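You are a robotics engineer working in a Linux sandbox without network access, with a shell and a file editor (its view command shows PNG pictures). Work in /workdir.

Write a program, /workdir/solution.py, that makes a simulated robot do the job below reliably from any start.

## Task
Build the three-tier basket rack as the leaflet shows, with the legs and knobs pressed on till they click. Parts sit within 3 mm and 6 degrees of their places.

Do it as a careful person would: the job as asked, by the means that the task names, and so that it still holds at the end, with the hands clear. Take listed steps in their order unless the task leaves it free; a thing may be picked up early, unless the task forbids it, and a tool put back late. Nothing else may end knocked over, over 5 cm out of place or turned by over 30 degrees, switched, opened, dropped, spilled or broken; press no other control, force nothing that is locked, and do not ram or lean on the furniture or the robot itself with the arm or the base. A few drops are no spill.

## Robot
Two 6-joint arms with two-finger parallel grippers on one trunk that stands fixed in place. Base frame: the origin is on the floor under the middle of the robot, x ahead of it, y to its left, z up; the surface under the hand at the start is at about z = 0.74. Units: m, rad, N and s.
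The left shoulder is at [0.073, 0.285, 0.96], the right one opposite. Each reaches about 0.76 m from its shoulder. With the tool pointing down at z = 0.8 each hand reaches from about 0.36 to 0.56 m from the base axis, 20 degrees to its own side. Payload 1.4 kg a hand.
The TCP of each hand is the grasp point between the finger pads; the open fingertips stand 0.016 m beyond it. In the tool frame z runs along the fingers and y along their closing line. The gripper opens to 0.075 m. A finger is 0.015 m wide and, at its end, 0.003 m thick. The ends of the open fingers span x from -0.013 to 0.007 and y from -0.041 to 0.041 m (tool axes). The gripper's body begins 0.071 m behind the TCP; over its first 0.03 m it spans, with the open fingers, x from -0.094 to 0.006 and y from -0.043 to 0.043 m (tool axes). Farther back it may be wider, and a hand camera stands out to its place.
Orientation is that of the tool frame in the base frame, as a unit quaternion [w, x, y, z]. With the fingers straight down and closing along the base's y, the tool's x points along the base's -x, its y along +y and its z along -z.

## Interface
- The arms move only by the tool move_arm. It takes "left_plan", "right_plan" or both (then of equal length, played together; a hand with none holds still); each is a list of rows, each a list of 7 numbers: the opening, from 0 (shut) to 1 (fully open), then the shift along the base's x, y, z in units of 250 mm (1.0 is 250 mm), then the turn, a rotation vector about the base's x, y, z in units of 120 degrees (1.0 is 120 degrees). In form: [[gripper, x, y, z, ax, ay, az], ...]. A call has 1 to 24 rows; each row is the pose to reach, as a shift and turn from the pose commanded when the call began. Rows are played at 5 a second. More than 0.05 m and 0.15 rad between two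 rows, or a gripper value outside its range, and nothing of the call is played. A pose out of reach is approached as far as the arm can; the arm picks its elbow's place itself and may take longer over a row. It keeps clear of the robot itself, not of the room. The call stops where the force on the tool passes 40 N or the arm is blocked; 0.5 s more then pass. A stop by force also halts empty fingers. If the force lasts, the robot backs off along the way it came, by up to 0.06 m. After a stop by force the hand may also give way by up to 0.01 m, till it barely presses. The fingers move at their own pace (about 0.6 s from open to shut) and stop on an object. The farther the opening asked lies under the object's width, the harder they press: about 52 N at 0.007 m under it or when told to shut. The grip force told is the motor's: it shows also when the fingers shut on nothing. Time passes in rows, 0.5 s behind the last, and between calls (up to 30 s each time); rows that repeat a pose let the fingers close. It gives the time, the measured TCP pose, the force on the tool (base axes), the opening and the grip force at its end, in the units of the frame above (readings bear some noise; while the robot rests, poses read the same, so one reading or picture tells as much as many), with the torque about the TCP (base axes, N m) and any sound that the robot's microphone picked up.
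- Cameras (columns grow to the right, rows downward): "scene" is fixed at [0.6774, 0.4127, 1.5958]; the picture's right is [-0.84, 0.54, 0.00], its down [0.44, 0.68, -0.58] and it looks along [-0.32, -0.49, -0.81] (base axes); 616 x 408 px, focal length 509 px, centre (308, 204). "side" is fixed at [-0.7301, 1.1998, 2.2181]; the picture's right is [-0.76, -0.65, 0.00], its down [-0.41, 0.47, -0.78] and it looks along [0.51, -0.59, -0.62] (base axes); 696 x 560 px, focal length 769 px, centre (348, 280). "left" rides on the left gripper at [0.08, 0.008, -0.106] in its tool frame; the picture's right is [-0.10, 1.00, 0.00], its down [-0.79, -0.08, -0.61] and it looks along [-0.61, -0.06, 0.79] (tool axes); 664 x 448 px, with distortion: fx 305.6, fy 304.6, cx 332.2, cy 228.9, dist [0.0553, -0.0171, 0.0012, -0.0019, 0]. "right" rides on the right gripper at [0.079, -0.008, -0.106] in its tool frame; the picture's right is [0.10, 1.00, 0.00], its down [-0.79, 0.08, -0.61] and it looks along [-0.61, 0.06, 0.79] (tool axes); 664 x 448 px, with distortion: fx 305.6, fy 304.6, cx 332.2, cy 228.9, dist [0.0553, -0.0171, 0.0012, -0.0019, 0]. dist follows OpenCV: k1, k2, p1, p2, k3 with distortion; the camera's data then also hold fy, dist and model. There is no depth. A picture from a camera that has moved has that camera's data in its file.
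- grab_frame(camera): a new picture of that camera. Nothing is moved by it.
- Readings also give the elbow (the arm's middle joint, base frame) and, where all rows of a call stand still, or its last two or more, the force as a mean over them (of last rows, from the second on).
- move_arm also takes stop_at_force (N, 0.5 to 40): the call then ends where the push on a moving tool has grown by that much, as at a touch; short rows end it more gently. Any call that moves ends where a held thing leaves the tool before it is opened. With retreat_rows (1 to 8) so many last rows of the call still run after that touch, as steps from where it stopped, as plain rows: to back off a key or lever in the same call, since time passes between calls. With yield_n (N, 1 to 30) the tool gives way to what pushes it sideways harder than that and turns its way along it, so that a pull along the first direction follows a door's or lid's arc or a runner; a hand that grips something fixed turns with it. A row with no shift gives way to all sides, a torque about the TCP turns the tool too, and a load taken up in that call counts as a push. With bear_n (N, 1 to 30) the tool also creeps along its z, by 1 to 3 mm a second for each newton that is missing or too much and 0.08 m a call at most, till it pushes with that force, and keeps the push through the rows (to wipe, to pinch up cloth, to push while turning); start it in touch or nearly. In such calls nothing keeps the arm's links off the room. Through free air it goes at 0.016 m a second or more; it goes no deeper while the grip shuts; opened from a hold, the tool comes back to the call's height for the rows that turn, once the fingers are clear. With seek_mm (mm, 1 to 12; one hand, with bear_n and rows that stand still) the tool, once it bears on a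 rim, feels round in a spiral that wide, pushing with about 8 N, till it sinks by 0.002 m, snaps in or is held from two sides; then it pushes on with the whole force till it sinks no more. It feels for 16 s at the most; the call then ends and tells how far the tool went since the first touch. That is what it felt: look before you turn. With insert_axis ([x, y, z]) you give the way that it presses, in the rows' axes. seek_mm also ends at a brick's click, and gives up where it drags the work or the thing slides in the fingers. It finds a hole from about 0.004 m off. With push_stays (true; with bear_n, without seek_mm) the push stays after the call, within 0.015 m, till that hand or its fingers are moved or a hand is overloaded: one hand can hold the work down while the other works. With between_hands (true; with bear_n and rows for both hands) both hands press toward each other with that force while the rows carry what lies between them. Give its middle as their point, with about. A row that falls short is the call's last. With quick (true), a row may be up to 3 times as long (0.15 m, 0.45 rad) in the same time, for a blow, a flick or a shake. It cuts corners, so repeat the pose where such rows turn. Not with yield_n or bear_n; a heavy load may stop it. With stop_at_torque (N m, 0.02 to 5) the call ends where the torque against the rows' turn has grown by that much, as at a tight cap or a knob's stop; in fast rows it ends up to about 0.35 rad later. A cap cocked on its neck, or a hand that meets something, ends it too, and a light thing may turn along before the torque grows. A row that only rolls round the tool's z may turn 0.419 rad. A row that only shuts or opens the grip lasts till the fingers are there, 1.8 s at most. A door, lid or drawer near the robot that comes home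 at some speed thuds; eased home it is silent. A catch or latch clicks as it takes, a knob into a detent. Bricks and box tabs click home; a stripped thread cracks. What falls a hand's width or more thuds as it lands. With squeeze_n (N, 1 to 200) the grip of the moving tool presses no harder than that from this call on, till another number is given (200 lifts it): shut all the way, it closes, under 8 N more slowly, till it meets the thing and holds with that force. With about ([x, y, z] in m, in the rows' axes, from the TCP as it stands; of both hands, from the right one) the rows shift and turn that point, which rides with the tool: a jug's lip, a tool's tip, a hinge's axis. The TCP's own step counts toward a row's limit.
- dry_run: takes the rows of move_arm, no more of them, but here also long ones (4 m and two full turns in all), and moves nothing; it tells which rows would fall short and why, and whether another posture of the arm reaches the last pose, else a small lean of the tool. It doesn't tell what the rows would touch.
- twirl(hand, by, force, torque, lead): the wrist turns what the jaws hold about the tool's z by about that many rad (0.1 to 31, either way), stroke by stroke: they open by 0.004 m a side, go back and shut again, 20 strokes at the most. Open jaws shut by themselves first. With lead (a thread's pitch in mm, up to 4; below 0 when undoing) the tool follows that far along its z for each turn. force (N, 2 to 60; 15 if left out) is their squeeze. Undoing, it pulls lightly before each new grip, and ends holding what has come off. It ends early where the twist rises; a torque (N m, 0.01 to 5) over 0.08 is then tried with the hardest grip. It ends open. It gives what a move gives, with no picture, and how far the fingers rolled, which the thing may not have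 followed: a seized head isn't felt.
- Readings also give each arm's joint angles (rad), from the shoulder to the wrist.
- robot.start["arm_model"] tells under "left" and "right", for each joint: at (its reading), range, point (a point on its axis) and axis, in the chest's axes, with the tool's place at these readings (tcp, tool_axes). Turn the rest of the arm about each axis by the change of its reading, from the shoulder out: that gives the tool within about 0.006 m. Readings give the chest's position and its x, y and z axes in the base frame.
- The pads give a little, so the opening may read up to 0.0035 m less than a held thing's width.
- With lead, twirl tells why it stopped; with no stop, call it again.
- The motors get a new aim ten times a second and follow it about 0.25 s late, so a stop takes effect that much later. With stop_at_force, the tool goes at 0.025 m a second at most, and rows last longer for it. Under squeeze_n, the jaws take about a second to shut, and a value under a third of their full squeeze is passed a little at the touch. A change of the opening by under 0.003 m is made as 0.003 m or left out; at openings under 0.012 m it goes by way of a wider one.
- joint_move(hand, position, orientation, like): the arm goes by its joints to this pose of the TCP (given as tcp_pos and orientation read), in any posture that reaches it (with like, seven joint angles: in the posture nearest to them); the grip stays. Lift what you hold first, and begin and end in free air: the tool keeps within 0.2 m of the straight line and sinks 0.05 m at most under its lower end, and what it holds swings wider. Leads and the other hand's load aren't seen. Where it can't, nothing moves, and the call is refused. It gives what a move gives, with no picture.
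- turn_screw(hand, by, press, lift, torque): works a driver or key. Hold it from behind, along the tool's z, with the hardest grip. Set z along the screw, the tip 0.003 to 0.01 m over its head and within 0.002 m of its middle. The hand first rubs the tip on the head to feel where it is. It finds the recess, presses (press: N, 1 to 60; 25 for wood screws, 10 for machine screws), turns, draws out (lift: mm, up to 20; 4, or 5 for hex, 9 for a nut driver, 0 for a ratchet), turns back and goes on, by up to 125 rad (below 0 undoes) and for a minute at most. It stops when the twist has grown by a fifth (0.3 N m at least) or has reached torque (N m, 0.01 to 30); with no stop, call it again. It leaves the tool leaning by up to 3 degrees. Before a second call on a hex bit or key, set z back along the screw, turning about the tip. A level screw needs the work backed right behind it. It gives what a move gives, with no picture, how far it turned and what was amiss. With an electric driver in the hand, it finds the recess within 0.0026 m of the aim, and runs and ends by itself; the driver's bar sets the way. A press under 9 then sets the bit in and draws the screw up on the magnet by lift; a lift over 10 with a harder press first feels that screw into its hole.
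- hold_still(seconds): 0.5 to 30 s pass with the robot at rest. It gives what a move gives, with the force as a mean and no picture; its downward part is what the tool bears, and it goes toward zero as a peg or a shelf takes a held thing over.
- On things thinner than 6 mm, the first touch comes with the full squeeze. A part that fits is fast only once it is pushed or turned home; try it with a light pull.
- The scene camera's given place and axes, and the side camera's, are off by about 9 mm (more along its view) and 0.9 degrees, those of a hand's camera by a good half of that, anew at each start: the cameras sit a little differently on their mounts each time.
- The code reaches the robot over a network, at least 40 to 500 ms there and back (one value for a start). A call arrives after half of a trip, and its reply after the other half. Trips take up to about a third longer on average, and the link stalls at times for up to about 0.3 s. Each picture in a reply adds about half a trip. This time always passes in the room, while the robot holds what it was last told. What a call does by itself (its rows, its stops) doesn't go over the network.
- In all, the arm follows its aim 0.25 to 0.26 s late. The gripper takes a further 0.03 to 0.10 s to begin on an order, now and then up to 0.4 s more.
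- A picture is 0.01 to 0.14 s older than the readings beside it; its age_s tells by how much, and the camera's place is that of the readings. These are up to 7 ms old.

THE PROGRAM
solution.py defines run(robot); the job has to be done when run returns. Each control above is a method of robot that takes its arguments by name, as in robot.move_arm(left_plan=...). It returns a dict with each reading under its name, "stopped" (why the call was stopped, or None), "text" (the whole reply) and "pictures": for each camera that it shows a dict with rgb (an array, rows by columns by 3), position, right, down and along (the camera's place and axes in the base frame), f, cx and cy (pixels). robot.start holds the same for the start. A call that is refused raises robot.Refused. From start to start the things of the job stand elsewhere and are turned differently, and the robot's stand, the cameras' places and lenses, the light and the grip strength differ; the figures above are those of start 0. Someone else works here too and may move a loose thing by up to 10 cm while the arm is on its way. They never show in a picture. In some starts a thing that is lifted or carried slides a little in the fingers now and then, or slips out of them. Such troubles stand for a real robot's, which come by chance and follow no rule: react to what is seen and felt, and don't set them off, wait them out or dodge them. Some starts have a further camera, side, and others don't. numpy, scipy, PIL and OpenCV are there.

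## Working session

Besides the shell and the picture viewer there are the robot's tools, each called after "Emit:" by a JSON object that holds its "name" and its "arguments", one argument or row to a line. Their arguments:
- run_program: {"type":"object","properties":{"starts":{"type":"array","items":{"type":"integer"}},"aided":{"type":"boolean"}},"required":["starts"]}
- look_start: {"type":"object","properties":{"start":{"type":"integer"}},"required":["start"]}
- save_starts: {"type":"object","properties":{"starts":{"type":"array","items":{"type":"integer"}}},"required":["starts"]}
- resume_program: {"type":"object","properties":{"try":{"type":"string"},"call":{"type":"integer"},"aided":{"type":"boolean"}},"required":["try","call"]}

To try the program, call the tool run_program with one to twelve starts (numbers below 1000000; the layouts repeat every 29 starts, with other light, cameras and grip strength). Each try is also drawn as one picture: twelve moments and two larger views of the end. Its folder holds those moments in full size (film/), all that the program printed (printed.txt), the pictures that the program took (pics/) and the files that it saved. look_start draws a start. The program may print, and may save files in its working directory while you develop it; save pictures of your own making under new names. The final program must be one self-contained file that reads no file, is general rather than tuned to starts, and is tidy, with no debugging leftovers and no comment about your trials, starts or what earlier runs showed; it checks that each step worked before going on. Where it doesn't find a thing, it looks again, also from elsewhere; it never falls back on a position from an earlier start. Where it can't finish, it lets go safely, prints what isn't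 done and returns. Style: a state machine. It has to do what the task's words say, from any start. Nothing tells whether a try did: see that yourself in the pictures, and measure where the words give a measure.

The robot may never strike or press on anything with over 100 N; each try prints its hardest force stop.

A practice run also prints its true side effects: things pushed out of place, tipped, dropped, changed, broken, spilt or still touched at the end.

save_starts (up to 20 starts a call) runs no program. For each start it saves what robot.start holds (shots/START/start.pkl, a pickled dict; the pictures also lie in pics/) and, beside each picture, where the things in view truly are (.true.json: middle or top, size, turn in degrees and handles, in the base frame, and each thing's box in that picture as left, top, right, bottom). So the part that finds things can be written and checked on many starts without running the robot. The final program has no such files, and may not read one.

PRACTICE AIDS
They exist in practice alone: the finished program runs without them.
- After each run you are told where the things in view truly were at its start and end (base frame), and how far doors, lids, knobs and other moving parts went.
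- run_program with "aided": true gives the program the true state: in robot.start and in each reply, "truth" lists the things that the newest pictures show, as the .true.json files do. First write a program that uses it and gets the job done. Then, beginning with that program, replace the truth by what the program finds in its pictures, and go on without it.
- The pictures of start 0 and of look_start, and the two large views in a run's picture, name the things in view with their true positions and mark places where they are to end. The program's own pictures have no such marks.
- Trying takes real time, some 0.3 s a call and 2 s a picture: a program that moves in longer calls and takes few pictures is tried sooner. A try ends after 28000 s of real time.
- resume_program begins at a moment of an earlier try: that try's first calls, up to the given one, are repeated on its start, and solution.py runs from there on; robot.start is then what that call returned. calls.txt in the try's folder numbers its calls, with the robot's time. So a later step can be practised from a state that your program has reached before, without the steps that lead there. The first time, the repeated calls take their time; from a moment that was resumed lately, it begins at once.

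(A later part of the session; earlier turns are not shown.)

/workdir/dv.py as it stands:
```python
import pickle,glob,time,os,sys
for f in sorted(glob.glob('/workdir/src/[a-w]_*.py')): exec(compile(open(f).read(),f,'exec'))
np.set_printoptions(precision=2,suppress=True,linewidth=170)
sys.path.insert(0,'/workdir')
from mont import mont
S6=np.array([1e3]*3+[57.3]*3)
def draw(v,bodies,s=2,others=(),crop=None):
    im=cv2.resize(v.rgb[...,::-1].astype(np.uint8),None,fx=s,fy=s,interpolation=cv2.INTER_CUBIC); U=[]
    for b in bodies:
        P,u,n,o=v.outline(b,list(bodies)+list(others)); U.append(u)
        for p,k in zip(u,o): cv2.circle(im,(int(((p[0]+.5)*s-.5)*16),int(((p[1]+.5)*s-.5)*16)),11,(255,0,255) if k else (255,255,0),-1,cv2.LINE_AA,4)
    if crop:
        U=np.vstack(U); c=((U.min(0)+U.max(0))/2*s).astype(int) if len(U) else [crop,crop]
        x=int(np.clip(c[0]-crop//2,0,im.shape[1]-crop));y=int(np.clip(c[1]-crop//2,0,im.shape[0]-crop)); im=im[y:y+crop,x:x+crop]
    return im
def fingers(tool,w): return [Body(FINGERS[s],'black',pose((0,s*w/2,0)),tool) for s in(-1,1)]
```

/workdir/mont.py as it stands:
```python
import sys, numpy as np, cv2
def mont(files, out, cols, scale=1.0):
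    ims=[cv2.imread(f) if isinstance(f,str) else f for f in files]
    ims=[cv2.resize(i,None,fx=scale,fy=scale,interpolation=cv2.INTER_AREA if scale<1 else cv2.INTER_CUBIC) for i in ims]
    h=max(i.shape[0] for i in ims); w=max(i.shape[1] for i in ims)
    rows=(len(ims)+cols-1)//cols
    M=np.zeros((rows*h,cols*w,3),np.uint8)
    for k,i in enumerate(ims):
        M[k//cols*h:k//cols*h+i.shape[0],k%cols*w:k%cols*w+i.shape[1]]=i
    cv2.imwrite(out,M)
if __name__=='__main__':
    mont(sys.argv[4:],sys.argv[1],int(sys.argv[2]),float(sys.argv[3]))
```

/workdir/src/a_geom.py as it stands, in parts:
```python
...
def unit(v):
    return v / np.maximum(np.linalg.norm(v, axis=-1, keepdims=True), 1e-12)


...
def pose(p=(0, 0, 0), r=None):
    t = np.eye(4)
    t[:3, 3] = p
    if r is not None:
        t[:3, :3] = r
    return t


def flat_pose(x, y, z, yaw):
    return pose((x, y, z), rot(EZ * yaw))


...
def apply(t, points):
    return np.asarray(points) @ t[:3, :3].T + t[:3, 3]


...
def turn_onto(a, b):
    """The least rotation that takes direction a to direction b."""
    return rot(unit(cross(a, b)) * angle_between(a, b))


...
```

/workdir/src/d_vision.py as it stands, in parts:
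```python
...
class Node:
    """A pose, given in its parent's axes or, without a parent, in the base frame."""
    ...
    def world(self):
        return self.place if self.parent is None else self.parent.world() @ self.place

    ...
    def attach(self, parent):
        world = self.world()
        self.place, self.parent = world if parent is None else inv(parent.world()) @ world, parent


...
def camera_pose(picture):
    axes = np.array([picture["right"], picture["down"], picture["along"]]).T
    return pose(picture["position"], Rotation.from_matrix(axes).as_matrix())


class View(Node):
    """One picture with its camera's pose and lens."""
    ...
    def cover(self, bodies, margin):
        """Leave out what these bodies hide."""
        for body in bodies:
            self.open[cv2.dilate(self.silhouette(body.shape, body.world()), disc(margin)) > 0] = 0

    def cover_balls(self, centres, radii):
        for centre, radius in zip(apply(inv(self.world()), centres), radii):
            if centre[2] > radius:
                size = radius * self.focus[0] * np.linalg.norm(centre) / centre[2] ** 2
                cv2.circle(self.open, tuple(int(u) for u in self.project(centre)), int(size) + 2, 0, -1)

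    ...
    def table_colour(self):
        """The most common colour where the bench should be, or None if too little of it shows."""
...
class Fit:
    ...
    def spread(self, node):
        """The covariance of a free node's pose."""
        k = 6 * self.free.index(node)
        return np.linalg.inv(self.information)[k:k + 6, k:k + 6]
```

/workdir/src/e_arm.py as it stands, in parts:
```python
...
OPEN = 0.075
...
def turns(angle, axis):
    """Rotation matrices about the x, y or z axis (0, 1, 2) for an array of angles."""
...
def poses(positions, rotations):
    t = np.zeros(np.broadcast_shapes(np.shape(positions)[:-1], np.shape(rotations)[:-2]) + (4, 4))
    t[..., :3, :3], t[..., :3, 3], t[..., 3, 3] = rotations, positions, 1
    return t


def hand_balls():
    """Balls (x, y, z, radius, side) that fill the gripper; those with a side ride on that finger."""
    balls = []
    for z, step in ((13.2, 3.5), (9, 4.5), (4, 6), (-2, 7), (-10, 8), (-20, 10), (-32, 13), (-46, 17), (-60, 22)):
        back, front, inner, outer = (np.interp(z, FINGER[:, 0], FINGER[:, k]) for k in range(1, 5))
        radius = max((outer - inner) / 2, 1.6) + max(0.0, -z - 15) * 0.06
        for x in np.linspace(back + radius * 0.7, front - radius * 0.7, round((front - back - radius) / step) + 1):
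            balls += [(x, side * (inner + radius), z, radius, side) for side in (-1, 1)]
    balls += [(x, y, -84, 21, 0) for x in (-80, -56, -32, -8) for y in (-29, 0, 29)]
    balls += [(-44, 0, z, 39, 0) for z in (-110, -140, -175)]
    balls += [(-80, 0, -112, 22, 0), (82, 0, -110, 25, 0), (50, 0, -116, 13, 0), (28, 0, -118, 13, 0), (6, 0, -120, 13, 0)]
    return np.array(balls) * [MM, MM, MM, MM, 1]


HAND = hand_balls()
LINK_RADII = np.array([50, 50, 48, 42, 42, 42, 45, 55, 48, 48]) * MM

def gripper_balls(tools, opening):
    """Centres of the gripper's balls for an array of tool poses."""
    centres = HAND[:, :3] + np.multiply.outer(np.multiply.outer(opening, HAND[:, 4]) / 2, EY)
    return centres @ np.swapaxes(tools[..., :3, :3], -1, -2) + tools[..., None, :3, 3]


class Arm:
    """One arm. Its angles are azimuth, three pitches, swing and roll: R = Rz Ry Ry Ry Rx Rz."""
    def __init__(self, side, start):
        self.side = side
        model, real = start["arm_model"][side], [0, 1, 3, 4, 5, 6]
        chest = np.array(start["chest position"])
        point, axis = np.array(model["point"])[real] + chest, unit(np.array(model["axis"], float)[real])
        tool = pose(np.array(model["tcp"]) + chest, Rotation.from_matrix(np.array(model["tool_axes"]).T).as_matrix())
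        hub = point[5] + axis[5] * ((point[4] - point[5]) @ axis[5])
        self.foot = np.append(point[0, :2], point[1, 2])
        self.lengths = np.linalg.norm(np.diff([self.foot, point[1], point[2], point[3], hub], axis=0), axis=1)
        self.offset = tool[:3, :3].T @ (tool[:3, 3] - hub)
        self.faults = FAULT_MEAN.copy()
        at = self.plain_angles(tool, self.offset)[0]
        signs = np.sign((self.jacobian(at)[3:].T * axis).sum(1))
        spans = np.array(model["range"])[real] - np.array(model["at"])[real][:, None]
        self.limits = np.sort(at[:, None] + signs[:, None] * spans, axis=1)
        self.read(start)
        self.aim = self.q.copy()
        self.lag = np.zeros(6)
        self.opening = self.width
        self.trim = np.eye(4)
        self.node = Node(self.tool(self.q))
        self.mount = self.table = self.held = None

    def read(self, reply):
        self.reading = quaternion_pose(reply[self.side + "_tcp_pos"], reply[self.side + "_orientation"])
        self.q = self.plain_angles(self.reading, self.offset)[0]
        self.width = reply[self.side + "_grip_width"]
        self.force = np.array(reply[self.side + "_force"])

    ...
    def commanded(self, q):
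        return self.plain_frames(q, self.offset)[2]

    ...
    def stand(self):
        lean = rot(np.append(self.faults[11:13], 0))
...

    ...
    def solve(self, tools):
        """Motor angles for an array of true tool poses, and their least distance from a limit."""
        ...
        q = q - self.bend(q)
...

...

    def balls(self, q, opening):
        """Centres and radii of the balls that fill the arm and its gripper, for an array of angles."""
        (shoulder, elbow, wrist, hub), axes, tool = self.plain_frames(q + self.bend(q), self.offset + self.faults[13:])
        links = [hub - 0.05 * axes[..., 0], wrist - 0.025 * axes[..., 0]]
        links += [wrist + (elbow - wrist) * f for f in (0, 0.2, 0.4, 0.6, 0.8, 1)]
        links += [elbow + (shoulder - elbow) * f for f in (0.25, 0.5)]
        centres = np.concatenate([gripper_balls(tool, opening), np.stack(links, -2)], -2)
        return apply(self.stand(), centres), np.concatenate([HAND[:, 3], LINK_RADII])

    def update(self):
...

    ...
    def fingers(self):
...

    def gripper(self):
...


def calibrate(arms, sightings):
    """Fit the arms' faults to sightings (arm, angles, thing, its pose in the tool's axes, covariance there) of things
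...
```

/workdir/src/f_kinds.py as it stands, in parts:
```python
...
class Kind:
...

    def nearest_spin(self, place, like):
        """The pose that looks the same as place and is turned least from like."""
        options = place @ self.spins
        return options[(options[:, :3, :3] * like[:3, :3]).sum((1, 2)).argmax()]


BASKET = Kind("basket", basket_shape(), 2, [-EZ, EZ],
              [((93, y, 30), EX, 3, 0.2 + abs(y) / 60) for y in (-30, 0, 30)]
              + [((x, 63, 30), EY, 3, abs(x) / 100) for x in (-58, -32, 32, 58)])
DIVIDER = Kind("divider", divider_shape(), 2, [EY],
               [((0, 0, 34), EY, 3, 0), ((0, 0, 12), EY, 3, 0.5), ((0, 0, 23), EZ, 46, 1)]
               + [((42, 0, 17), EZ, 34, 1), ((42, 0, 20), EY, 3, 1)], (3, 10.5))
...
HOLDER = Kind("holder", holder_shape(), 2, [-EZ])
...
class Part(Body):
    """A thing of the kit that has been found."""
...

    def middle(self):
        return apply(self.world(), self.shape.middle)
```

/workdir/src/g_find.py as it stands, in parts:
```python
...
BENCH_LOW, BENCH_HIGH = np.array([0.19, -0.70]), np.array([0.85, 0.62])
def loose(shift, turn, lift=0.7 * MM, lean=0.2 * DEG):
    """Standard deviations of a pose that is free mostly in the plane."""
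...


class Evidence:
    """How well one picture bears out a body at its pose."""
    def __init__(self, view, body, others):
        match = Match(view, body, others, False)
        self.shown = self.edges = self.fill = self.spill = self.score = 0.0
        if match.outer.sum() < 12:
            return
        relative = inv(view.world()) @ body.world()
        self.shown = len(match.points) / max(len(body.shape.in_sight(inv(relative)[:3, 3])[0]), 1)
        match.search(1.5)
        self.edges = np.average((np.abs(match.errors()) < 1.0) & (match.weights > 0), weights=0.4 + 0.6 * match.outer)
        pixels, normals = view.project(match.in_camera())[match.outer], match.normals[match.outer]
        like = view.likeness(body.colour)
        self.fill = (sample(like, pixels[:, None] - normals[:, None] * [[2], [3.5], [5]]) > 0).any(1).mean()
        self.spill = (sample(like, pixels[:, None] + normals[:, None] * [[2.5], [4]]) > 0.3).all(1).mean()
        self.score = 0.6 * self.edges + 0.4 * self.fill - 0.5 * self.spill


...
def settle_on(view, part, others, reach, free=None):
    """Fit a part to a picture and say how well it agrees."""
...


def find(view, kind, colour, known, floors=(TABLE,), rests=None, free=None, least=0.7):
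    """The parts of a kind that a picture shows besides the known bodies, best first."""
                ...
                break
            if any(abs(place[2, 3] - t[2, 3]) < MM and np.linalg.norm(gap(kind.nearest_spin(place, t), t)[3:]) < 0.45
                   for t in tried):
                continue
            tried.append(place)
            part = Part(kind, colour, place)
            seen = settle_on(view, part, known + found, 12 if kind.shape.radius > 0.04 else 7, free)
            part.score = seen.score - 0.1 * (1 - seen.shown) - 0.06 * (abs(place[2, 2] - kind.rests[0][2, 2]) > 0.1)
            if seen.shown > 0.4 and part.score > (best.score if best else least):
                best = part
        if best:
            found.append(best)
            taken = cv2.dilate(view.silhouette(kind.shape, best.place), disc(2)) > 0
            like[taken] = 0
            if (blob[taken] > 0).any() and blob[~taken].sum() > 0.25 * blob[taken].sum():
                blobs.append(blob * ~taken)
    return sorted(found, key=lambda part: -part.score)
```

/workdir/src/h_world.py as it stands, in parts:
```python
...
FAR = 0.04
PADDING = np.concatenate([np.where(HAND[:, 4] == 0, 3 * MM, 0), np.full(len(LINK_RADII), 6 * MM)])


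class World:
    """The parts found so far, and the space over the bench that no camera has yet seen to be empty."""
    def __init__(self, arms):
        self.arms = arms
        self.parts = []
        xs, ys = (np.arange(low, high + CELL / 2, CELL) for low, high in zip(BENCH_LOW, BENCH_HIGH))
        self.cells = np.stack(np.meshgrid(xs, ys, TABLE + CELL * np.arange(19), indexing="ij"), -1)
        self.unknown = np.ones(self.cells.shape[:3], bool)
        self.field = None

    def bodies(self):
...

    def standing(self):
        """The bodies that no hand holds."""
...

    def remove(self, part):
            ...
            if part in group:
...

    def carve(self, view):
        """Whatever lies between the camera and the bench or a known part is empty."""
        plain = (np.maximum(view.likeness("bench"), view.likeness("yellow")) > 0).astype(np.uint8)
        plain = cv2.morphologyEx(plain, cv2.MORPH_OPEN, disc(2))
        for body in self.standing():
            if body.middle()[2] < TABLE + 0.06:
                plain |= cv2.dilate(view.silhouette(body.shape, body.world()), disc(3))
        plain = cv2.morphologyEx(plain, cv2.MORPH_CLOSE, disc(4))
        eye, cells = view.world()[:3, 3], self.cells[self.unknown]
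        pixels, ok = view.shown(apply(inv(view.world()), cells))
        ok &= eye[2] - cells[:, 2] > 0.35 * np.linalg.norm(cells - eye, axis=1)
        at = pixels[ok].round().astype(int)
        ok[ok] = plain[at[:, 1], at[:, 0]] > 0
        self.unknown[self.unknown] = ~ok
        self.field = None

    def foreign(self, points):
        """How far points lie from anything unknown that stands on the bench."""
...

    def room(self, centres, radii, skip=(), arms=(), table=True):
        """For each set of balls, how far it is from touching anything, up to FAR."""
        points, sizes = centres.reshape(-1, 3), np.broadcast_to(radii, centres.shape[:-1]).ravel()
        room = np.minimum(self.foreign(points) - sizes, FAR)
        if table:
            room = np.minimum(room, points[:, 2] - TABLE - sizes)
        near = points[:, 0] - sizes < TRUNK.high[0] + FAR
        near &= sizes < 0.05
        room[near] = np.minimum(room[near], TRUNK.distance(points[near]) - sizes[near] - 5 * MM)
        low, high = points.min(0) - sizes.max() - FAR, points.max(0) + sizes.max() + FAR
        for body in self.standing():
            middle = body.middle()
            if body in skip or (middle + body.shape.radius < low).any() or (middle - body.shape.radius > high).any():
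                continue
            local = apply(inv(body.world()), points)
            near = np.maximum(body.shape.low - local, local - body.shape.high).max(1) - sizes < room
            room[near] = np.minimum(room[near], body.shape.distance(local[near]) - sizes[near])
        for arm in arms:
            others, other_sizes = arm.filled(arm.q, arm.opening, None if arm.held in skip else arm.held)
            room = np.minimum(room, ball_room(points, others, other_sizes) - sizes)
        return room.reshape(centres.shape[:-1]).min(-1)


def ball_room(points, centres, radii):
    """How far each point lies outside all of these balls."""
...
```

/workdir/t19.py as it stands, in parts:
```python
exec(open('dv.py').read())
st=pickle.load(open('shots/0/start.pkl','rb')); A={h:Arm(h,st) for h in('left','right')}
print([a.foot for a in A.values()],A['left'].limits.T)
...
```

```bash
cd /workdir && python3 - <<'E'
s=open('src/h_world.py').read()
s=s.replace('''PADDING = np.concatenate([np.where(HAND[:, 4] == 0, 3 * MM, 0), np.full(len(LINK_RADII), 6 * MM)])
''','')
s=s.replace('''skip=(), arms=(), table=True):
        """For each set of balls, how far it is from touching anything, up to FAR."""''','''skip=(), other=None):
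        """For each set of balls, how far it is from touching anything or the other set, up to FAR."""''')
s=s.replace('''        room = np.minimum(self.foreign(points) - sizes, FAR)
        if table:
            room = np.minimum(room, points[:, 2] - TABLE - sizes)
        near = points[:, 0] - sizes < TRUNK.high[0] + FAR
        near &= sizes < 0.05
''','''        room = np.minimum(np.minimum(self.foreign(points), points[:, 2] - TABLE) - sizes, FAR)
        near = (points[:, 0] - sizes < TRUNK.high[0] + FAR) & (sizes < 0.053)
''')
s=s.replace('''        for arm in arms:
            others, other_sizes = arm.filled(arm.q, arm.opening, None if arm.held in skip else arm.held)
            room = np.minimum(room, ball_room(points, others, other_sizes) - sizes)
''','''        if other:
            room = np.minimum(room, ball_room(points, *other) - sizes)
''')
s=s.replace("        for body in self.standing():\n            middle","        for body in self.standing() + self.ghosts:\n            middle")
s=s.replace("        self.parts = []\n","        self.parts, self.ghosts = [], []\n")
open('src/h_world.py','w').write(s)
s=open('src/e_arm.py').read()
s=s.replace('''    def balls(self, q, opening):
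        """Centres and radii of the balls that fill the arm and its gripper, for an array of angles."""''','''    def balls(self, q, opening, load=NO_LOAD):
        """Centres and radii of the balls that fill the arm and its load (points in tool axes) for an array of angles."""''')
s=s.replace('''        centres = np.concatenate([gripper_balls(tool, opening), np.stack(links, -2)], -2)
        return apply(self.stand(), centres), np.concatenate([HAND[:, 3], LINK_RADII])
''','''        carried = load @ np.swapaxes(tool[..., :3, :3], -1, -2) + tool[..., None, :3, 3]
        centres = np.concatenate([gripper_balls(tool, opening), np.stack(links, -2), carried], -2)
        return apply(self.stand(), centres), np.concatenate([HAND[:, 3], LINK_RADII, np.zeros(len(load))])

    def load(self):
        return apply(self.pinch.place @ self.held.place, self.held.kind.skin) if self.held else NO_LOAD
''')
s=s.replace('''    balls += [(x, y, -84, 21, 0) for''','''    balls += [(x, y, -84, 23, 0) for''').replace("(-44, 0, z, 39, 0)","(-44, 0, z, 42, 0)").replace("(-80, 0, -112, 22, 0), (82, 0, -110, 25, 0), (50, 0, -116, 13, 0), (28, 0, -118, 13, 0), (6, 0, -120, 13, 0)]","(-80, 0, -112, 25, 0), (82, 0, -110, 28, 0), (50, 0, -116, 16, 0), (28, 0, -118, 16, 0), (6, 0, -120, 16, 0)]")
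s=s.replace("LINK_RADII = np.array([50, 50, 48, 42, 42, 42, 45, 55, 48, 48]) * MM","LINK_RADII = np.array([52, 52, 52, 48, 48, 48, 50, 60, 54, 54]) * MM\nNO_LOAD = np.zeros((0, 3))")
s=s.replace('''        self.lag = np.zeros(6)
''','')
s=s.replace('''        self.mount = self.table = self.held = None
''','''        self.pinch = Node(np.eye(4), self.node)
        self.mount = self.table = self.held = self.other = None
        out = np.sign(self.foot[1])
        self.parking = self.solve(pose((0.30, out * 0.42, 1.04), turns(out * 0.45, 2) @ turns(2.95, 1)))[0]
''')
open('src/e_arm.py','w').write(s)
E
cat > src/i_plan.py <<'E'


# ---------------------------------------------------------------- planning

STANDOFF = 0.045
CAMERA = np.array([0.08, 0, -0.106])
RANDOM = np.random.default_rng(1)


class Stance:
    """An arm with a grasp on a part: the part's pose, the arm's angles, and how much this is disliked."""

    def __init__(self, arm, grasp, place, q, cost):
        self.arm, self.grasp, self.place, self.q, self.cost = arm, grasp, place, q, cost
        self.tool = place @ grasp.tool


class Plan:
    """How a part gets to a goal: taken up, perhaps given to the other hand and received there, and put in place."""

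    def __init__(self, take, put, give=None, receive=None):
        self.take, self.put, self.give, self.receive = take, put, give, receive
        self.cost = take.cost + put.cost + (1.5 + give.cost + receive.cost if give else 0)
        self.part = self.goal = None


def backed(tools, distance):
    return tools @ pose(-distance * EZ)


def raised(tools, height):
    return pose(height * EZ) @ tools


def strain(q, slack):
    """How much a posture is disliked."""
    return 0.04 / np.maximum(slack, 0.02) + 0.15 * q[..., 4] ** 2 + 0.04 * q[..., 5] ** 2


class Planner:
    def __init__(self, world):
        self.world = world
        self.pairs = {}

    def stances(self, arm, kind, place, rise, skip, grasps=None, mating=False):
        """For each grasp that the arm can take on a part at this pose, and raise it with, the best stance."""
        grasps = grasps or kind.grasps
        places = place @ kind.spins
        tools = places[None] @ np.array([grasp.tool for grasp in grasps])[:, None]
        which, spin = np.nonzero(tools[..., 2, 2] < -0.45)
        tools = tools[which, spin]
        q, slack = arm.solve(tools)
        ok = slack > 0.1
        which, spin, tools, q, slack = (a[ok] for a in (which, spin, tools, q, slack))
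        up, up_slack = arm.solve(raised(tools, rise))
        back, back_slack = arm.solve(backed(tools, STANDOFF))
        slack = np.minimum(slack, np.minimum(up_slack, back_slack) + 0.06)
        cost = strain(q, slack) + 1.5 * (1 + tools[:, 2, 2]) + np.array([grasp.cost for grasp in grasps])[which]
        if mating:
            sight = unit(tools[:, :3, 3] + tools[:, :3, :3] @ CAMERA - tools[:, :3, 3] + 0.04 * EZ)
            cost += np.maximum(sight[:, 2] - 0.8, 0) * 8
        order = [k for k in np.argsort(cost) if slack[k] > 0.1]
        counts, chosen = {}, []
        for k in order:
            counts[which[k]] = counts.get(which[k], 0) + 1
            if kind.fold <= 2 or counts[which[k]] in (1, 2, 4, 7, 11):
                chosen.append(k)
        best = {}
        if chosen:
            chosen = np.array(chosen)
            openings = np.array([grasps[j].opening for j in which[chosen]])
            parked = arm.other.balls(arm.other.parking, OPEN)
            room = np.full(len(chosen), FAR)
            for angles, spare in ((q, 0), ((2 * q + back) / 3, 1 * MM), (back, 6 * MM), (up, 1 * MM)):
                ok = room > 1.5 * MM
                if ok.any():
                    balls = arm.balls(angles[chosen[ok]], openings[ok])
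                    room[ok] = np.minimum(room[ok], self.world.room(*balls, skip, parked) - spare)
            for k, clear in zip(chosen, room):
                total = cost[k] + 1.2 * MM / max(clear, MM)
                if clear > 1.5 * MM and total < (best[which[k]].cost if which[k] in best else np.inf):
                    best[which[k]] = Stance(arm, grasps[which[k]], places[spin[k]], q[k], total)
        return sorted(best.values(), key=lambda stance: stance.cost)

    def connect(self, kind, takes, puts, skip, passing=True):
        """The best plan from any of the takes to any of the puts."""
        direct = [Plan(take, put) for take in takes for put in puts if take.grasp is put.grasp and take.arm is put.arm]
        best = min(direct, key=lambda plan: plan.cost, default=None)
        for arm in self.world.arms if passing else ():
            gives = [take for take in takes if take.arm is arm][:45]
            receives = [put for put in puts if put.arm is not arm][:30]
            if gives and receives:
                best = self.hand_over(kind, gives, receives, skip, best)
        return best

    def meetings(self, kind, first, second):
        """The poses, in the first hand's axes, at which a second hand can take a part from it, and how tight they are."""
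        if (first, second) not in self.pairs:
            tools = inv(first.tool) @ kind.spins[::3 if kind.fold > 2 else 1] @ second.tool
            room = np.full(len(tools), FAR)
            for giver_back, opening, taker_back in ((0, first.opening, 0), (0, first.width, 0.015), (0.015, first.opening, 0)):
                ok = room > 3 * MM
                if ok.any():
                    giver = gripper_balls(pose(-giver_back * EZ), opening)
                    taker = gripper_balls(backed(tools[ok], taker_back), second.opening)
                    gaps = ball_room(taker.reshape(-1, 3), giver, HAND[:, 3]).reshape(ok.sum(), -1) - HAND[:, 3]
                    room[ok] = np.minimum(room[ok], gaps.min(1))
            self.pairs[first, second] = [(tool, 4 * MM / clear) for tool, clear in zip(tools, room) if clear > 3 * MM]
        return self.pairs[first, second]

    def offers(self, arm, skip):
        """Tool poses at which an arm may hold something out to the other one, with their angles and costs."""
        n = 2500
        points = RANDOM.uniform([0.27, -0.2, 0.83], [0.46, 0.2, 1.08], (n, 3))
        azimuth = np.arctan2(points[:, 1] - arm.foot[1], points[:, 0] - arm.foot[0])
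        tilt, swing, roll = RANDOM.uniform([-10, -50, -105], [85, 50, 105], (n, 3)).T * DEG
        tools = poses(points, turns(azimuth, 2) @ turns(math.pi - tilt, 1) @ turns(swing, 0) @ turns(roll, 2))
        q, slack = arm.solve(tools)
        slack = np.minimum(slack, arm.solve(backed(tools, STANDOFF))[1] + 0.06)
        cost = strain(q, slack) + 4 * (points[:, 2] - 0.83) + 8 * np.maximum(0.33 - points[:, 0], 0)
        for body in self.world.standing():
            if body.kind is BASKET and body not in skip:
                local = np.abs(apply(inv(body.world()), points))
                cost += 0.7 * ((local[:, 0] < 0.125) & (local[:, 1] < 0.095))
        best = [k for k in np.argsort(cost) if slack[k] > 0.15][:1200]
        ok = self.world.room(*arm.balls(q[best], 0.04), skip) > 0.025
        return tools[best][ok], q[best][ok], cost[best][ok]

    def hand_over(self, kind, takes, puts, skip, best):
        """A plan by way of the other hand, if there is one that beats the best so far."""
        giver, taker = takes[0].arm, puts[0].arm
        pairs = sorted(((take, put) for take in takes for put in puts), key=lambda pair: pair[0].cost + pair[1].cost)
        offers, budget = None, 500
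        for take, put in pairs:
            base = take.cost + put.cost + 1.5
            if budget < 0 or (best and base + 1.2 > best.cost):
                break
            for relative, tightness in self.meetings(kind, take.grasp, put.grasp):
                tools, qs, costs = offers = offers or self.offers(giver, skip)
                budget -= 4 if best else 1
                likely = np.flatnonzero(tools[:, 2, :3] @ relative[:3, 2] < 0.1)
                q, slack = taker.solve(tools[likely] @ relative)
                back, back_slack = taker.solve(backed(tools[likely] @ relative, STANDOFF))
                slack = np.minimum(slack, back_slack + 0.06)
                extra = strain(q, slack) + tightness
                total = np.where(slack > 0.15, base + costs[likely] + extra, np.inf)
                for k in np.argsort(total)[:3]:
                    if total[k] >= (best.cost if best else np.inf):
                        break
                    place = tools[likely[k]] @ inv(take.grasp.tool)
                    holding = giver.balls(qs[likely[k]], take.grasp.width, apply(inv(take.grasp.tool), kind.skin))
                    coming = taker.balls(np.array([q[k], back[k]]), put.grasp.opening)
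                    bare = giver.balls(qs[likely[k]], take.grasp.width)
                    if (self.world.room(*holding, skip) > 0.025 and self.world.room(*coming, skip).min() > 0.02
                            and self.world.room(*coming, skip, bare).min() > 3 * MM):
                        received = tools[likely[k]] @ relative @ inv(put.grasp.tool)
                        best = Plan(take, put, Stance(giver, take.grasp, place, qs[likely[k]], costs[likely[k]]),
                                    Stance(taker, put.grasp, received, q[k], extra[k]))
                        break
        return best

    def lifted(self, arm, q, height):
        """Angles that hold the tool higher, and nearer to the arm's foot if they must."""
        tool = arm.tool(q)
        inward = unit((arm.foot - tool[:3, 3]) * [1, 1, 0])
        for pull in (0, 0.25, 0.5, 1):
            angles, slack = arm.solve(pose(height * (EZ + pull * inward)) @ tool)
            if slack > 0.04:
                return angles
        return q - [0, 2 * height, 0, 0, 0, 0]

    def route(self, arm, goal, opening, skip=(), margin=0.02):
        """Angles that lead the arm and its load to the goal with room to spare, or None."""
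        start, load = arm.q, arm.load()
        other = arm.other.balls(arm.other.q, arm.other.opening, arm.other.load())
        ends = self.world.room(*arm.balls(np.array([start, goal]), opening, load), skip, other) - 1.5 * MM

        def clear(corners):
            path = spaced(corners, 0.03)
            centres, radii = arm.balls(path, opening, load)
            gone, left = (np.linalg.norm(centres[:, :8] - centres[k, :8], axis=2).max(1) for k in (0, -1))
            needed = np.minimum(margin, np.minimum(ends[0] + 0.15 * gone, ends[1] + 0.15 * left))
            return (self.world.room(centres, radii, skip, other) >= needed).all()

        def exits(q):
            return ([[]] + [[self.lifted(arm, q, height)] for height in (0.04, 0.08, 0.14, 0.22)]
                    + [[self.lifted(arm, q, 0.03), self.lifted(arm, q, height)] for height in (0.1, 0.2)]
                    + [[angles] for angles, slack in zip(*arm.solve(np.array([backed(arm.tool(q), d) for d in (0.05, 0.1)])))
                       if slack > 0.04])

        outs = [[start] + way for way in exits(start) if not way or clear([start] + way)]
        ins = [way[::-1] + [goal] for way in exits(goal) if not way or clear(way[::-1] + [goal])]
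        options = sorted((a + b for a in outs for b in ins), key=length_of)
        for corners in options[:30]:
            if clear(corners):
                return corners
        low, high = np.minimum(start, goal) - [0.5, 0.7, 0.3, 0.6, 0.4, 0.4], np.maximum(start, goal) + 0.4
        vias = RANDOM.uniform(np.maximum(low, arm.limits[:, 0] + 0.1), np.minimum(high, arm.limits[:, 1] - 0.1), (400, 6))
        vias = vias[(np.abs(vias[:, 4]) < 1.2) & (vias[:, 2] > 0.4)]
        vias = vias[self.world.room(*arm.balls(vias, opening, load), skip, other) > 0.03]
        for via in sorted(vias, key=lambda via: length_of([start, via, goal]))[:40]:
            first = next((way for way in outs[::2] if clear(way + [via])), None)
            second = first and next((way for way in ins[::2] if clear([via] + way)), None)
            if second:
                return first + [via] + second
        return self.route(arm, goal, opening, skip, 0.008) if margin > 0.01 else None


LEVERS = np.array([1.0, 1.0, 0.8, 0.55, 0.45, 0.35])


def length_of(corners):
    return np.linalg.norm(np.diff(corners, axis=0) * LEVERS, axis=1).sum()


def spaced(corners, step):
    """Angles along a path of corners, at most a step apart."""
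    path = [np.asarray(corners[0])]
    for a, b in zip(corners, corners[1:]):
        n = int(length_of([a, b]) / step) + 1
        path += [a + (b - a) * (k + 1) / n for k in range(n)]
    return np.array(path)
E
cat > t24.py <<'E'
exec(open('dv.py').read())
st=pickle.load(open('shots/0/start.pkl','rb')); A=[Arm(h,st) for h in('left','right')]; A[0].other,A[1].other=A[1],A[0]
print(A[0].parking,A[0].solve(A[0].tool(A[0].parking))[1])
W=World(A); W.unknown[:]=False; P=Planner(W)
PITCH=.1012
def rack(site,n):
    out=[]
    for t in range(3):
        b=site@pose((0,0,t*PITCH)); out.append((BASKET,b,.02)); out.append((DIVIDER,b@flat_pose(0,0,.0059,np.pi/2),.04))
        for i in(-1,1):
            for j in(-1,1): out.append((LEG if t<2 else KNOB,b@pose((i*.09,j*.06,.0415)),.02))
    for y in(1,-1): out.append((CUP,b@flat_pose(y*.113,0,0,y*np.pi/2),.025))
    return out
for yaw in(90,0,45):
  for x in(.36,.40,.44,.48):
    for y in(0,-.06):
        R=rack(flat_pose(x,y,TABLE,yaw*DEG),0); W.parts=[]; row=''; t=time.time()
        for k,(kind,pl,rise) in enumerate(R):
            c=[P.stances(a,kind,pl,rise,(),mating=True) for a in A]
            row+=' '+kind.name[0]+'/'.join('%.1f'%s[0].cost if s else ' - ' for s in c)
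            W.parts.append(Part(kind,'red',pl))
        print(yaw,x,y,row.replace('0.','.'),round(time.time()-t,1))
E
python3 t24.py
```

```text
[ 0.46  0.01  1.33  1.62 -0.    0.01] 0.15845227208579749
90 0.36 0  b.5/.5 d.3/.3 l.2/.1 l.2/.1 l.1/.2 l.1/.2 b.4/.4 d.3/.3 l.3/.2 l.2/.2 l.2/.3 l.2/.2 b.5/.5 d.5/.5 k.7/.4 k.5/.6 k.4/.7 k.6/.5 c.5/ -  c - /.5 2.4
90 0.36 -0.06  b.5/.4 d.3/.2 l.3/.1 l.2/.1 l.2/.2 l.1/.1 b.5/.4 d.4/.3 l.4/.2 l.3/.2 l.2/.2 l.2/.2 b.6/.5 d.6/.4 k.8/.4 k.6/.6 k.5/.6 k.6/.4 c.5/.7 c - /.4 2.5
90 0.4 0  b.5/.5 d.3/.3 l.3/.2 l.2/.1 l.2/.3 l.1/.2 b.4/.4 d.3/.3 l.4/.2 l.2/.2 l.2/.4 l.2/.2 b.5/.5 d.5/.5 k.7/.5 k.5/.6 k.5/.7 k.6/.5 c.5/ -  c - /.5 2.3
90 0.4 -0.06  b.5/.4 d.3/.3 l.4/.1 l.2/.1 l.2/.2 l.1/.1 b.5/.4 d.4/.3 l.5/.2 l.3/.2 l.2/.3 l.2/.2 b.6/.5 d.7/.4 k1.3/.5 k.6/.6 k.5/.6 k.6/.4 c.5/.7 c - /.4 2.3
90 0.44 0  b.5/.5 d.3/.3 l.3/.2 l.2/.1 l.2/.3 l.1/.2 b.5/.5 d.3/.3 l.5/.2 l.2/.2 l.2/.5 l.2/.2 b.6/.6 d.5/.5 k1.0/.6 k.5/.6 k.6/1.0 k.6/.5 c.5/ -  c - /.5 2.1
90 0.44 -0.06  b.5/.4 d.3/.3 l.5/.2 l.3/.1 l.2/.3 l.1/.2 b.5/.4 d.5/.3 l.6/.2 l.3/.2 l.3/.3 l.2/.2 b.6/.5 d.7/.5 k1.5/.5 k.6/.6 k.5/.7 k.6/.5 c.5/ -  c - /.5 2.1
90 0.48 0  b.5/.5 d.3/.3 l.4/.2 l.2/.1 l.2/.4 l.1/.2 b.5/.5 d.4/.4 l.6/.3 l.3/.2 l.3/.6 l.2/.3 b.6/.6 d.6/.6 k - /.6 k.6/.6 k.6/ -  k.6/.6 c.5/ -  c - /.5 1.7
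90 0.48 -0.06  b.5/.5 d.4/.3 l.6/.2 l.3/.1 l.3/.3 l.2/.2 b.5/.5 d.6/.3 l.8/.2 l.4/.2 l.3/.4 l.2/.2 b.6/.5 d.8/.5 k - /.6 k.7/.6 k.7/1.1 k.6/.5 c.6/ -  c - /.5 1.7
0 0.36 0  b.5/.5 d.3/.3 l.1/.1 l.1/.1 l.2/.2 l.2/.2 b.4/.4 d.3/.3 l.2/.2 l.2/.2 l.3/.2 l.2/.3 b.5/.5 d.5/.5 k.4/.6 k.6/.4 k.7/.5 k.5/.7 c - / -  c.5/.5 2.2
0 0.36 -0.06  b.5/.5 d.3/.3 l.2/.1 l.1/.1 l.3/.1 l.2/.2 b.5/.4 d.3/.3 l.2/.2 l.2/.2 l.4/.2 l.2/.2 b.5/.6 d.5/.5 k.5/.6 k.6/.4 k.7/.5 k.5/.6 c - / -  c.5/.5 2.2
0 0.4 0  b.5/.5 d.3/.3 l.1/.1 l.1/.1 l.3/.2 l.2/.3 b.5/.5 d.3/.3 l.2/.2 l.2/.2 l.4/.2 l.2/.4 b.6/.6 d.5/.5 k.5/.6 k.6/.5 k.7/.6 k.6/.7 c - / -  c.5/.5 2.1
0 0.4 -0.06  b.5/.5 d.3/.3 l.2/.1 l.1/.1 l.4/.2 l.2/.2 b.5/.5 d.4/.3 l.2/.2 l.2/.2 l.5/.2 l.3/.3 b.6/.6 d.6/.6 k.5/.6 k.6/.4 k1.3/.5 k.6/.7 c - / -  c.5/.5 2.1
0 0.44 0  b.5/.5 d.3/.3 l.2/.1 l.1/.2 l.4/.2 l.2/.4 b.5/.5 d.4/.4 l.2/.2 l.2/.2 l.5/.3 l.3/.5 b.6/.6 d.7/.7 k.5/.6 k.6/.5 k1.0/.7 k.7/1.0 c - / -  c.5/.5 1.9
0 0.44 -0.06  b.5/.5 d.3/.3 l.2/.1 l.1/.1 l.5/.2 l.3/.3 b.5/.5 d.5/.4 l.3/.2 l.2/.2 l.6/.2 l.4/.4 b.6/.6 d.7/.6 k.5/.6 k.6/.4 k1.5/.5 k.6/.7 c - / -  c.5/.5 1.8
0 0.48 0  b.5/.5 d.4/.4 l.2/.1 l.1/.2 l.5/.3 l.3/.5 b.5/.5 d.5/.5 l.2/.2 l.2/.2 l.6/.4 l.4/.6 b.7/.7 d.9/.9 k.5/.6 k.6/.5 k1.1/.7 k.7/1.1 c - / -  c.5/.5 1.6
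0 0.48 -0.06  b.5/.5 d.5/.3 l.2/.1 l.1/.1 l.7/.2 l.3/.3 b.5/.5 d.6/.4 l.3/.2 l.2/.2 l.9/.3 l.5/.5 b.7/.6 d.9/.8 k.6/.6 k.6/.4 k - /.7 k.8/1.0 c - / -  c.6/.5 1.7
45 0.36 0  b.4/.6 d.2/.4 l.2/.1 l.1/.1 l.2/.2 l.1/.2 b.4/.5 d.3/.4 l.2/.2 l.2/.2 l.2/.3 l.2/.3 b.5/.6 d.4/ -  k.7/.5 k.5/.4 k.7/.7 k.5/.7 c.5/ -  c.5/.7 2.3
45 0.36 -0.06  b.5/.5 d.2/.3 l.2/.1 l.1/.1 l.2/.2 l.1/.2 b.5/.5 d.3/.4 l.3/.2 l.2/.2 l.3/.2 l.2/.2 b.6/.6 d.4/3.3 k.8/.5 k.5/.6 k.7/.7 k.5/.6 c.5/ -  c.6/.7 2.2
45 0.4 0  b.5/.6 d.2/.3 l.2/.1 l.1/.1 l.2/.2 l.1/.2 b.5/.5 d.3/.5 l.3/.2 l.2/.2 l.3/.3 l.2/.3 b.5/.6 d.4/ -  k.7/.5 k.5/.6 k.8/.8 k.5/.8 c.5/ -  c.5/.7 2.1
45 0.4 -0.06  b.5/.5 d.3/.3 l.3/.1 l.1/.1 l.3/.2 l.1/.2 b.5/.5 d.3/.4 l.4/.2 l.2/.2 l.4/.3 l.2/.2 b.6/.6 d.4/ -  k.9/.4 k.5/.5 k.9/.8 k.5/.7 c.6/ -  c.6/.6 2.1
45 0.44 0  b.5/.5 d.3/.4 l.2/.1 l.1/.1 l.3/.3 l.1/.3 b.5/.5 d.3/1.5 l.3/.2 l.2/.2 l.4/.4 l.2/.5 b.6/.6 d.4/ -  k.8/.5 k.6/.6 k1.2/1.0 k.5/1.0 c.6/ -  c.5/.7 1.9
45 0.44 -0.06  b.5/.5 d.3/.3 l.3/.1 l.2/.1 l.4/.3 l.2/.2 b.5/.5 d.3/.4 l.5/.2 l.2/.2 l.5/.3 l.2/.3 b.6/.6 d.6/ -  k1.4/.4 k.5/.6 k1.1/.8 k.5/.8 c.9/ -  c.6/.6 1.8
45 0.48 0  b.5/.5 d.3/.4 l.3/.1 l.1/.1 l.4/.4 l.2/.4 b.5/.6 d.3/ -  l.4/.2 l.2/.2 l.5/.6 l.2/.5 b.6/.7 d.5/ -  k1.1/.5 k.6/.5 k1.5/1.1 k.5/1.0 c - / -  c.6/.7 1.6
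45 0.48 -0.06  b.5/.5 d.3/.3 l.4/.1 l.2/.1 l.5/.3 l.2/.3 b.6/.5 d.4/.6 l.6/.2 l.2/.2 l.6/.5 l.3/.4 b.7/.6 d.6/ -  k1.2/.5 k.6/.5 k1.3/1.3 k.6/.8 c - / -  c - /.6 1.5
```

```bash
cd /workdir && cat > src/j_rig.py <<'E'


# ---------------------------------------------------------------- talking to the robot

SAG = np.array([0, 4, -3, 5.5, 0, 0]) * 1e-3
SHAKE = np.array([9, 25, -22, 24, 16, 14]) * 1e-3


class Trouble(Exception):
    """A step didn't go as planned."""


class Dropped(Trouble):
    """The hand has lost what it held."""


class Rig:
    """The two arms and the cameras. The joints are springs with friction, so the motors are told to aim beyond where
    a joint should go, and are shaken to rest where it must be exact."""

    def __init__(self, robot):
        self.robot = robot
        self.arms = [Arm(side, robot.start) for side in ("left", "right")]
        self.cameras = {}
        self.tables = {}
        self.clicks = 0
        for arm, other in zip(self.arms, self.arms[::-1]):
            arm.other = other
            picture = robot.start["pictures"][arm.side]
            view = View(picture, inv(arm.reading) @ camera_pose(picture), arm.node)
            Fit([view], {view: [4.5 * MM] * 3 + [0.006] * 3}, arm.fingers(), reach=30)
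            arm.mount = view.place

    def play(self, arm, aims, opening=None):
        """Have the motors aim at these angles, one after the other."""
        arm.opening = arm.opening if opening is None else opening
        rows = [arm.aim]
        for aim in aims:
            step = gap(arm.commanded(aim), arm.commanded(rows[-1]))
            n = int(max(np.linalg.norm(step[:3]) / 0.044, np.linalg.norm(step[3:]) / 0.135)) + 1
            rows += list(np.linspace(rows[-1], aim, n + 1)[1:])
        rows = rows[1:]
        while rows:
            start = arm.commanded(arm.aim)
            steps = [gap(tool, start) for tool in arm.commanded(np.array(rows[:24]))]
            count = next((k for k, step in enumerate(steps) if np.linalg.norm(step[3:]) > 2.0), len(steps))
            plan = [[arm.opening / OPEN] + list(step[:3] / 0.25) + list(step[3:] / (120 * DEG)) for step in steps[:count]]
            reply = self.robot.move_arm(**{arm.side + "_plan": [[float(x) for x in row] for row in plan]})
            arm.aim, rows = rows[count - 1], rows[count:]
            self.hear(reply)
            if reply["stopped"]:
                arm.aim = arm.q - SAG
                raise Trouble(f"the {arm.side} arm was stopped: {reply['stopped']}")

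    def hear(self, reply):
        for arm in self.arms:
            arm.read(reply)
            arm.update()
        self.clicks += reply["text"].lower().count("click")

    @staticmethod
    def leading(corners, step=0.07):
        """Aims that draw the joints along a path against their friction."""
        aims, lead = [], np.zeros(6)
        for a, b in zip(corners, corners[1:]):
            way = np.clip((b - a) / 0.004, -1, 1)
            lead = way + (1 - np.abs(way)) * lead
            aims += [q - SAG + lead * FRICTION for q in spaced([a, b], step)[1:]]
        return aims

    def move(self, arm, corners, opening=None, shake=0.0, step=0.07):
        """Go along a path of angles; with shake, end by shaking the joints to rest at its last."""
        aims = self.leading([arm.q] + list(corners), step)
        aims += [corners[-1] - SAG + SHAKE * size * (-1) ** k for k, size in enumerate(np.arange(shake, 0.01, -0.125))]
        self.play(arm, aims + [corners[-1] - SAG] * (shake > 0), opening)
        if shake > 0.7:
            arm.aim = arm.q - SAG

    def grip(self, arm, opening):
        self.play(arm, [arm.aim] * 2, opening)

    def picture(self, camera):
        return self.robot.grab_frame(camera=camera)["pictures"][camera]

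    def toned(self, view, camera):
        colour = view.table_colour()
        if colour is not None:
            self.tables[camera] = colour.astype(np.float32)
        view.table = self.tables.get(camera, view.table)
        return view

    def look(self, arm):
        """A picture from a hand's camera, with the robot left out."""
        view = View(self.picture(arm.side), arm.mount, arm.node)
        view.cover(arm.gripper() + arm.other.gripper(), 2)
        centres, radii = arm.other.balls(arm.other.q, arm.other.width)
        view.cover_balls(centres[radii > 0.014], radii[radii > 0.014])
        return self.toned(view, arm.side)

    def overlook(self, camera):
        """A picture from a fixed camera, with the arms left out."""
        picture = self.picture(camera)
        view = View(picture, self.cameras.setdefault(camera, camera_pose(picture)))
        for arm in self.arms:
            centres, radii = arm.balls(arm.q, arm.width)
            view.cover_balls(centres, radii + 0.015)
        return self.toned(view, camera)
E
cat > src/k_scout.py <<'E'


# ---------------------------------------------------------------- looking for the parts

SURE = 0.2


class Scout:
    """Keeps the world's list of parts true to the pictures."""

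    def __init__(self, rig, world, planner, travel):
        self.rig, self.world, self.planner, self.travel = rig, world, planner, travel
        self.spots = world.cells[3:-6:2, 4:-4:2, 0].reshape(-1, 3)
        self.unseen = np.ones(len(self.spots))

    def of(self, kind, colour):
        """The parts of a kind, the surest first."""
        return sorted((part for part in self.world.bodies() if part.kind is kind and part.colour == colour),
                      key=lambda part: -part.trust())

    def missing(self):
        return [(kind, colour) for kind, colour, count in KIT
                if sum(part.trust() >= SURE for part in self.of(kind, colour)) < count]

    def observe(self, view, known_only=False):
        """Follow, drop and add loose parts by what a picture shows."""
        doubts = []
        for part in [part for part in self.world.parts if part.parent is None and not part.built]:
            seen = self.follow(view, part)
            if seen.shown > 0.5 and seen.score < 0.8:
                doubts.append((part, seen))
        lacking = [] if known_only else self.missing()
        for kind, colour, count in KIT:
            doubted = [(part, seen) for part, seen in doubts if part.kind is kind and part.colour == colour]
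            if not doubted and ((kind, colour) not in lacking or kind is DIVIDER and (HOLDER, "wood") in lacking):
                continue
            known = [body for part in self.world.parts if all(part is not d for d, _ in doubted)
                     for body in [part] + part.contents]
            for new in find(view, kind, colour, known, self.floors()):
                old = next((d for d in doubted if np.linalg.norm(d[0].middle() - new.middle()) < 0.03), None)
                if old:
                    doubted.remove(old)
                    if new.score > old[1].score + 0.03:
                        old[0].place = new.place
                    old[0].credit(new.score)
                elif self.plausible(new):
                    new.credit(new.score)
                    self.world.parts.append(new)
            for part, seen in doubted:
                if seen.score < 0.45:
                    self.world.remove(part)
            for extra in self.of(kind, colour)[count + (count > 1):]:
                self.world.remove(extra)
        self.world.carve(view)

    def follow(self, view, part):
        """Fit a known part to a picture, and keep the fit if it is good and from about as near as the last."""
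        others = self.world.bodies()
        before = part.place
        if Evidence(view, part, others).shown < 0.12:
            return Evidence(view, part, others)
        seen = settle_on(view, part, [body for body in others if body not in part.contents], 7, loose(0.004, 0.08))
        distance = np.linalg.norm(part.middle() - view.world()[:3, 3]) / max(seen.shown, 0.1) ** 0.5
        moved = np.linalg.norm(part.place[:3, 3] - before[:3, 3]) > 0.01 * (1 + distance)
        if seen.score > 0.6 and (distance < 1.3 * part.distance or moved and seen.score > 0.8):
            part.place, part.distance = part.kind.level(part.place, before), distance
        else:
            part.place = before
        if seen.shown > 0.5 and seen.score >= 0.8:
            part.credit(seen.score)
        return seen

    def floors(self):
        return (TABLE,)

    def plausible(self, part):
        """Whether a new part lies on the bench and clear of the others."""
        skin = apply(part.place, part.kind.skin)
        return skin[:, 0].min() > BENCH_LOW[0] - 0.01 and all(
            body.shape.distance(apply(inv(body.world()), skin)).min() > -2.5 * MM for body in self.world.standing())

    def viewpoint(self, arm, points, weights, count=300, heights=(0.88, 1.02)):
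        """Angles from which a hand's camera sees much of these points, nearby and from above."""
        centre = points[RANDOM.choice(len(points), count, p=weights / weights.sum())]
        azimuth = np.arctan2(centre[:, 1] - arm.foot[1], centre[:, 0] - arm.foot[0])
        tilt, swing, roll = RANDOM.uniform([-15, -35, -90], [45, 35, 90], (count, 3)).T * DEG
        axes = turns(azimuth, 2) @ turns(math.pi - tilt, 1) @ turns(swing, 0) @ turns(roll, 2)
        sight = axes @ unit(np.array([-0.3, 0, 1]))
        drop = RANDOM.uniform(*heights, count) + 0.1 - centre[:, 2]
        eyes = centre + sight * (drop / np.minimum(sight[:, 2], -0.3))[:, None] + RANDOM.normal(0, 0.02, (count, 3))
        tools = poses(eyes - axes @ CAMERA, axes)
        q, slack = arm.solve(tools)
        ok = (slack > 0.1) & (sight[:, 2] < -0.6)
        if ok.any():
            ok[ok] = self.world.room(*arm.balls(q[ok], OPEN), other=arm.other.balls(arm.other.parking, OPEN)) > 0.03
        gains = []
        for camera in tools[ok] @ arm.mount:
            seen = apply(inv(camera), points)
            x, y = (seen[:, :2] / np.maximum(seen[:, 2:], 1e-3)).T
            shown = (np.abs(x) < 0.95) & (y > -0.66) & (y < 0.12)
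            gains.append((weights * shown / np.maximum(np.linalg.norm(seen, axis=1), 0.3) ** 2).sum())
        return [q[ok][k] for k in np.argsort(gains)[::-1][:4]]

    def visit(self, arm, viewpoints):
        """A picture from the first of these viewpoints that the arm can get to, fixed in the base frame."""
        for q in viewpoints:
            if self.travel(arm, q, OPEN, shake=0.75, needed=False):
                view = self.rig.look(arm)
                view.attach(None)
                return view
        return None

    def note(self, view):
        """Mark the spots of the bench that a picture showed well."""
        pixels, ok = view.shown(apply(inv(view.world()), self.spots))
        eye = view.world()[:3, 3]
        ok &= np.linalg.norm(self.spots - eye, axis=1) < 0.5
        for body in self.world.standing():
            into = inv(body.world())
            ok[ok] = np.isinf(body.shape.hit(apply(into, eye), (self.spots[ok] - eye) @ into[:3, :3].T))
        self.unseen[ok] *= 0.1

    def survey(self):
        """Look at the baskets from both hands to learn the arms' faults, and find the parts in these pictures."""
        fixed = [self.rig.overlook(camera) for camera in self.rig.robot.start["pictures"] if camera not in ("left", "right")]
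        wide = loose(0.02, 0.2, 0.012, 0.05)
        for view in fixed:
            self.world.carve(view)
        rough = [part for kind, colour, _ in KIT[:3] for part in find(fixed[0], kind, colour, [], rests=kind.rests[:1], free=wide)[:1]]
        corners = np.array([apply(part.place, corner) for part in rough for corner in POSTS]).reshape(-1, 3)
        shots, sightings = [], []
        for arm in self.rig.arms:
            count, weights = 0, np.where(np.linalg.norm(corners - arm.foot, axis=1) < 0.78, 25.0, 0.1)
            for _ in range(8):
                near = np.linalg.norm(self.spots - arm.foot, axis=1) < 0.7
                view = self.visit(arm, self.viewpoint(arm, np.vstack([self.spots, corners]),
                                                      np.append(self.unseen * near + 1e-3, weights), 120))
                if view:
                    shots.append((arm, arm.q, view))
                    self.note(view)
                    weights[view.shown(apply(inv(view.place), corners))[1]] *= 0.7
                    found = self.sightings(arm, view, wide)
                    sightings += found
                    count += bool(found)
                if count == 4:
                    break
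        if not sightings:
            raise Trouble("no basket can be seen")
        for colour, place in calibrate(self.rig.arms, sightings).items():
            self.world.parts.append(Part(BASKET, colour, place))
            self.world.parts[-1].credit(1.0)
        self.world.unknown[:] = True
        for camera, view in zip(list(self.rig.cameras), fixed):
            Fit([view], {view: [0.012] * 3 + [0.02] * 3}, self.world.parts, reach=20)
            self.rig.cameras[camera] = view.place
        for arm, q, view in shots:
            view.place = arm.tool(q) @ arm.mount
            self.observe(view)
        for view in fixed:
            self.world.carve(view)
        for arm in self.rig.arms:
            arm.update()

    @staticmethod
    def sightings(arm, view, free):
        found = []
        for kind, colour, _ in KIT[:3]:
            for part in find(view, kind, colour, [], rests=kind.rests[:1], free=free, least=0.76)[:1]:
                fit = Fit([view], {part: 2 * free}, [part], reach=3)
                turn = np.kron(np.eye(2), arm.node.place[:3, :3].T)
                found.append((arm, arm.q, colour, inv(arm.node.place) @ part.place, turn @ fit.spread(part) @ turn.T))
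        return found

    def search(self):
        """Take one more picture of where the bench has been seen least."""
        unknown = ~self.world.bare(self.spots) * 2 + 1
        wants = [self.unseen * unknown * (np.linalg.norm(self.spots - arm.foot, axis=1) < 0.76) for arm in self.rig.arms]
        arm, weights = max(zip(self.rig.arms, wants), key=lambda pair: pair[1].sum() * RANDOM.uniform(0.5, 1))
        view = self.visit(arm, self.viewpoint(arm, self.spots, weights + 1e-9))
        if view:
            self.observe(view)
            self.note(view)
        self.unseen *= 0.9
        self.unseen += 0.002
E
python3 - <<'E'
s=open('/workdir/src/f_kinds.py').read()
s=s.replace('''        self.score = 0.0
''','''        self.score = self.credits = 0.0
        self.distance = 1.0
''')
s=s.replace('''    def middle(self):
''','''    def credit(self, score):
        self.credits += max(score - 0.7, 0)

    def trust(self):
        """How sure it is that the part is there, from all the pictures that bore it out."""
        return 9.0 if self.built else self.parent.trust() if isinstance(self.parent, Part) else self.credits

    def middle(self):
''')
s=s.replace('''    def nearest_spin(self''','''    def level(self, place, like):
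        """The pose, shifted and turned in the plane from like, that is nearest to place."""
        turn = rot(EZ * gap(place, like)[5])
        shift = (apply(place, self.shape.middle) - apply(like, self.shape.middle)) * [1, 1, 0]
        middle = apply(like, self.shape.middle)
        return pose(middle + shift - turn @ middle, turn) @ like

    def nearest_spin(self''')
s=s.replace('''        options = place @ self.spins
''','''        if self.fold > 2:
            return pose(place[:3, 3], turn_onto(like[:3, 2], place[:3, 2]) @ like[:3, :3])
        options = place @ self.spins
''')
s=s.replace('''KIT = [''','''POSTS = np.array([(x, y, 41.5) for x in (-90, 90) for y in (-60, 60)]) * MM
KIT = [''')
open('/workdir/src/f_kinds.py','w').write(s)
s=open('/workdir/src/g_find.py').read()
s=s.replace('''            if seen.shown > 0.4 and part.score > (best.score if best else least):
                best = part
''','''            if seen.shown > 0.4 and part.score > (best.score if best else least):
                part.distance = np.linalg.norm(part.middle() - view.world()[:3, 3]) / seen.shown ** 0.5
                part.place, best = kind.level(part.place, place) if free is None else part.place, part
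''')
open('/workdir/src/g_find.py','w').write(s)
E
```

```text
(no output)
```

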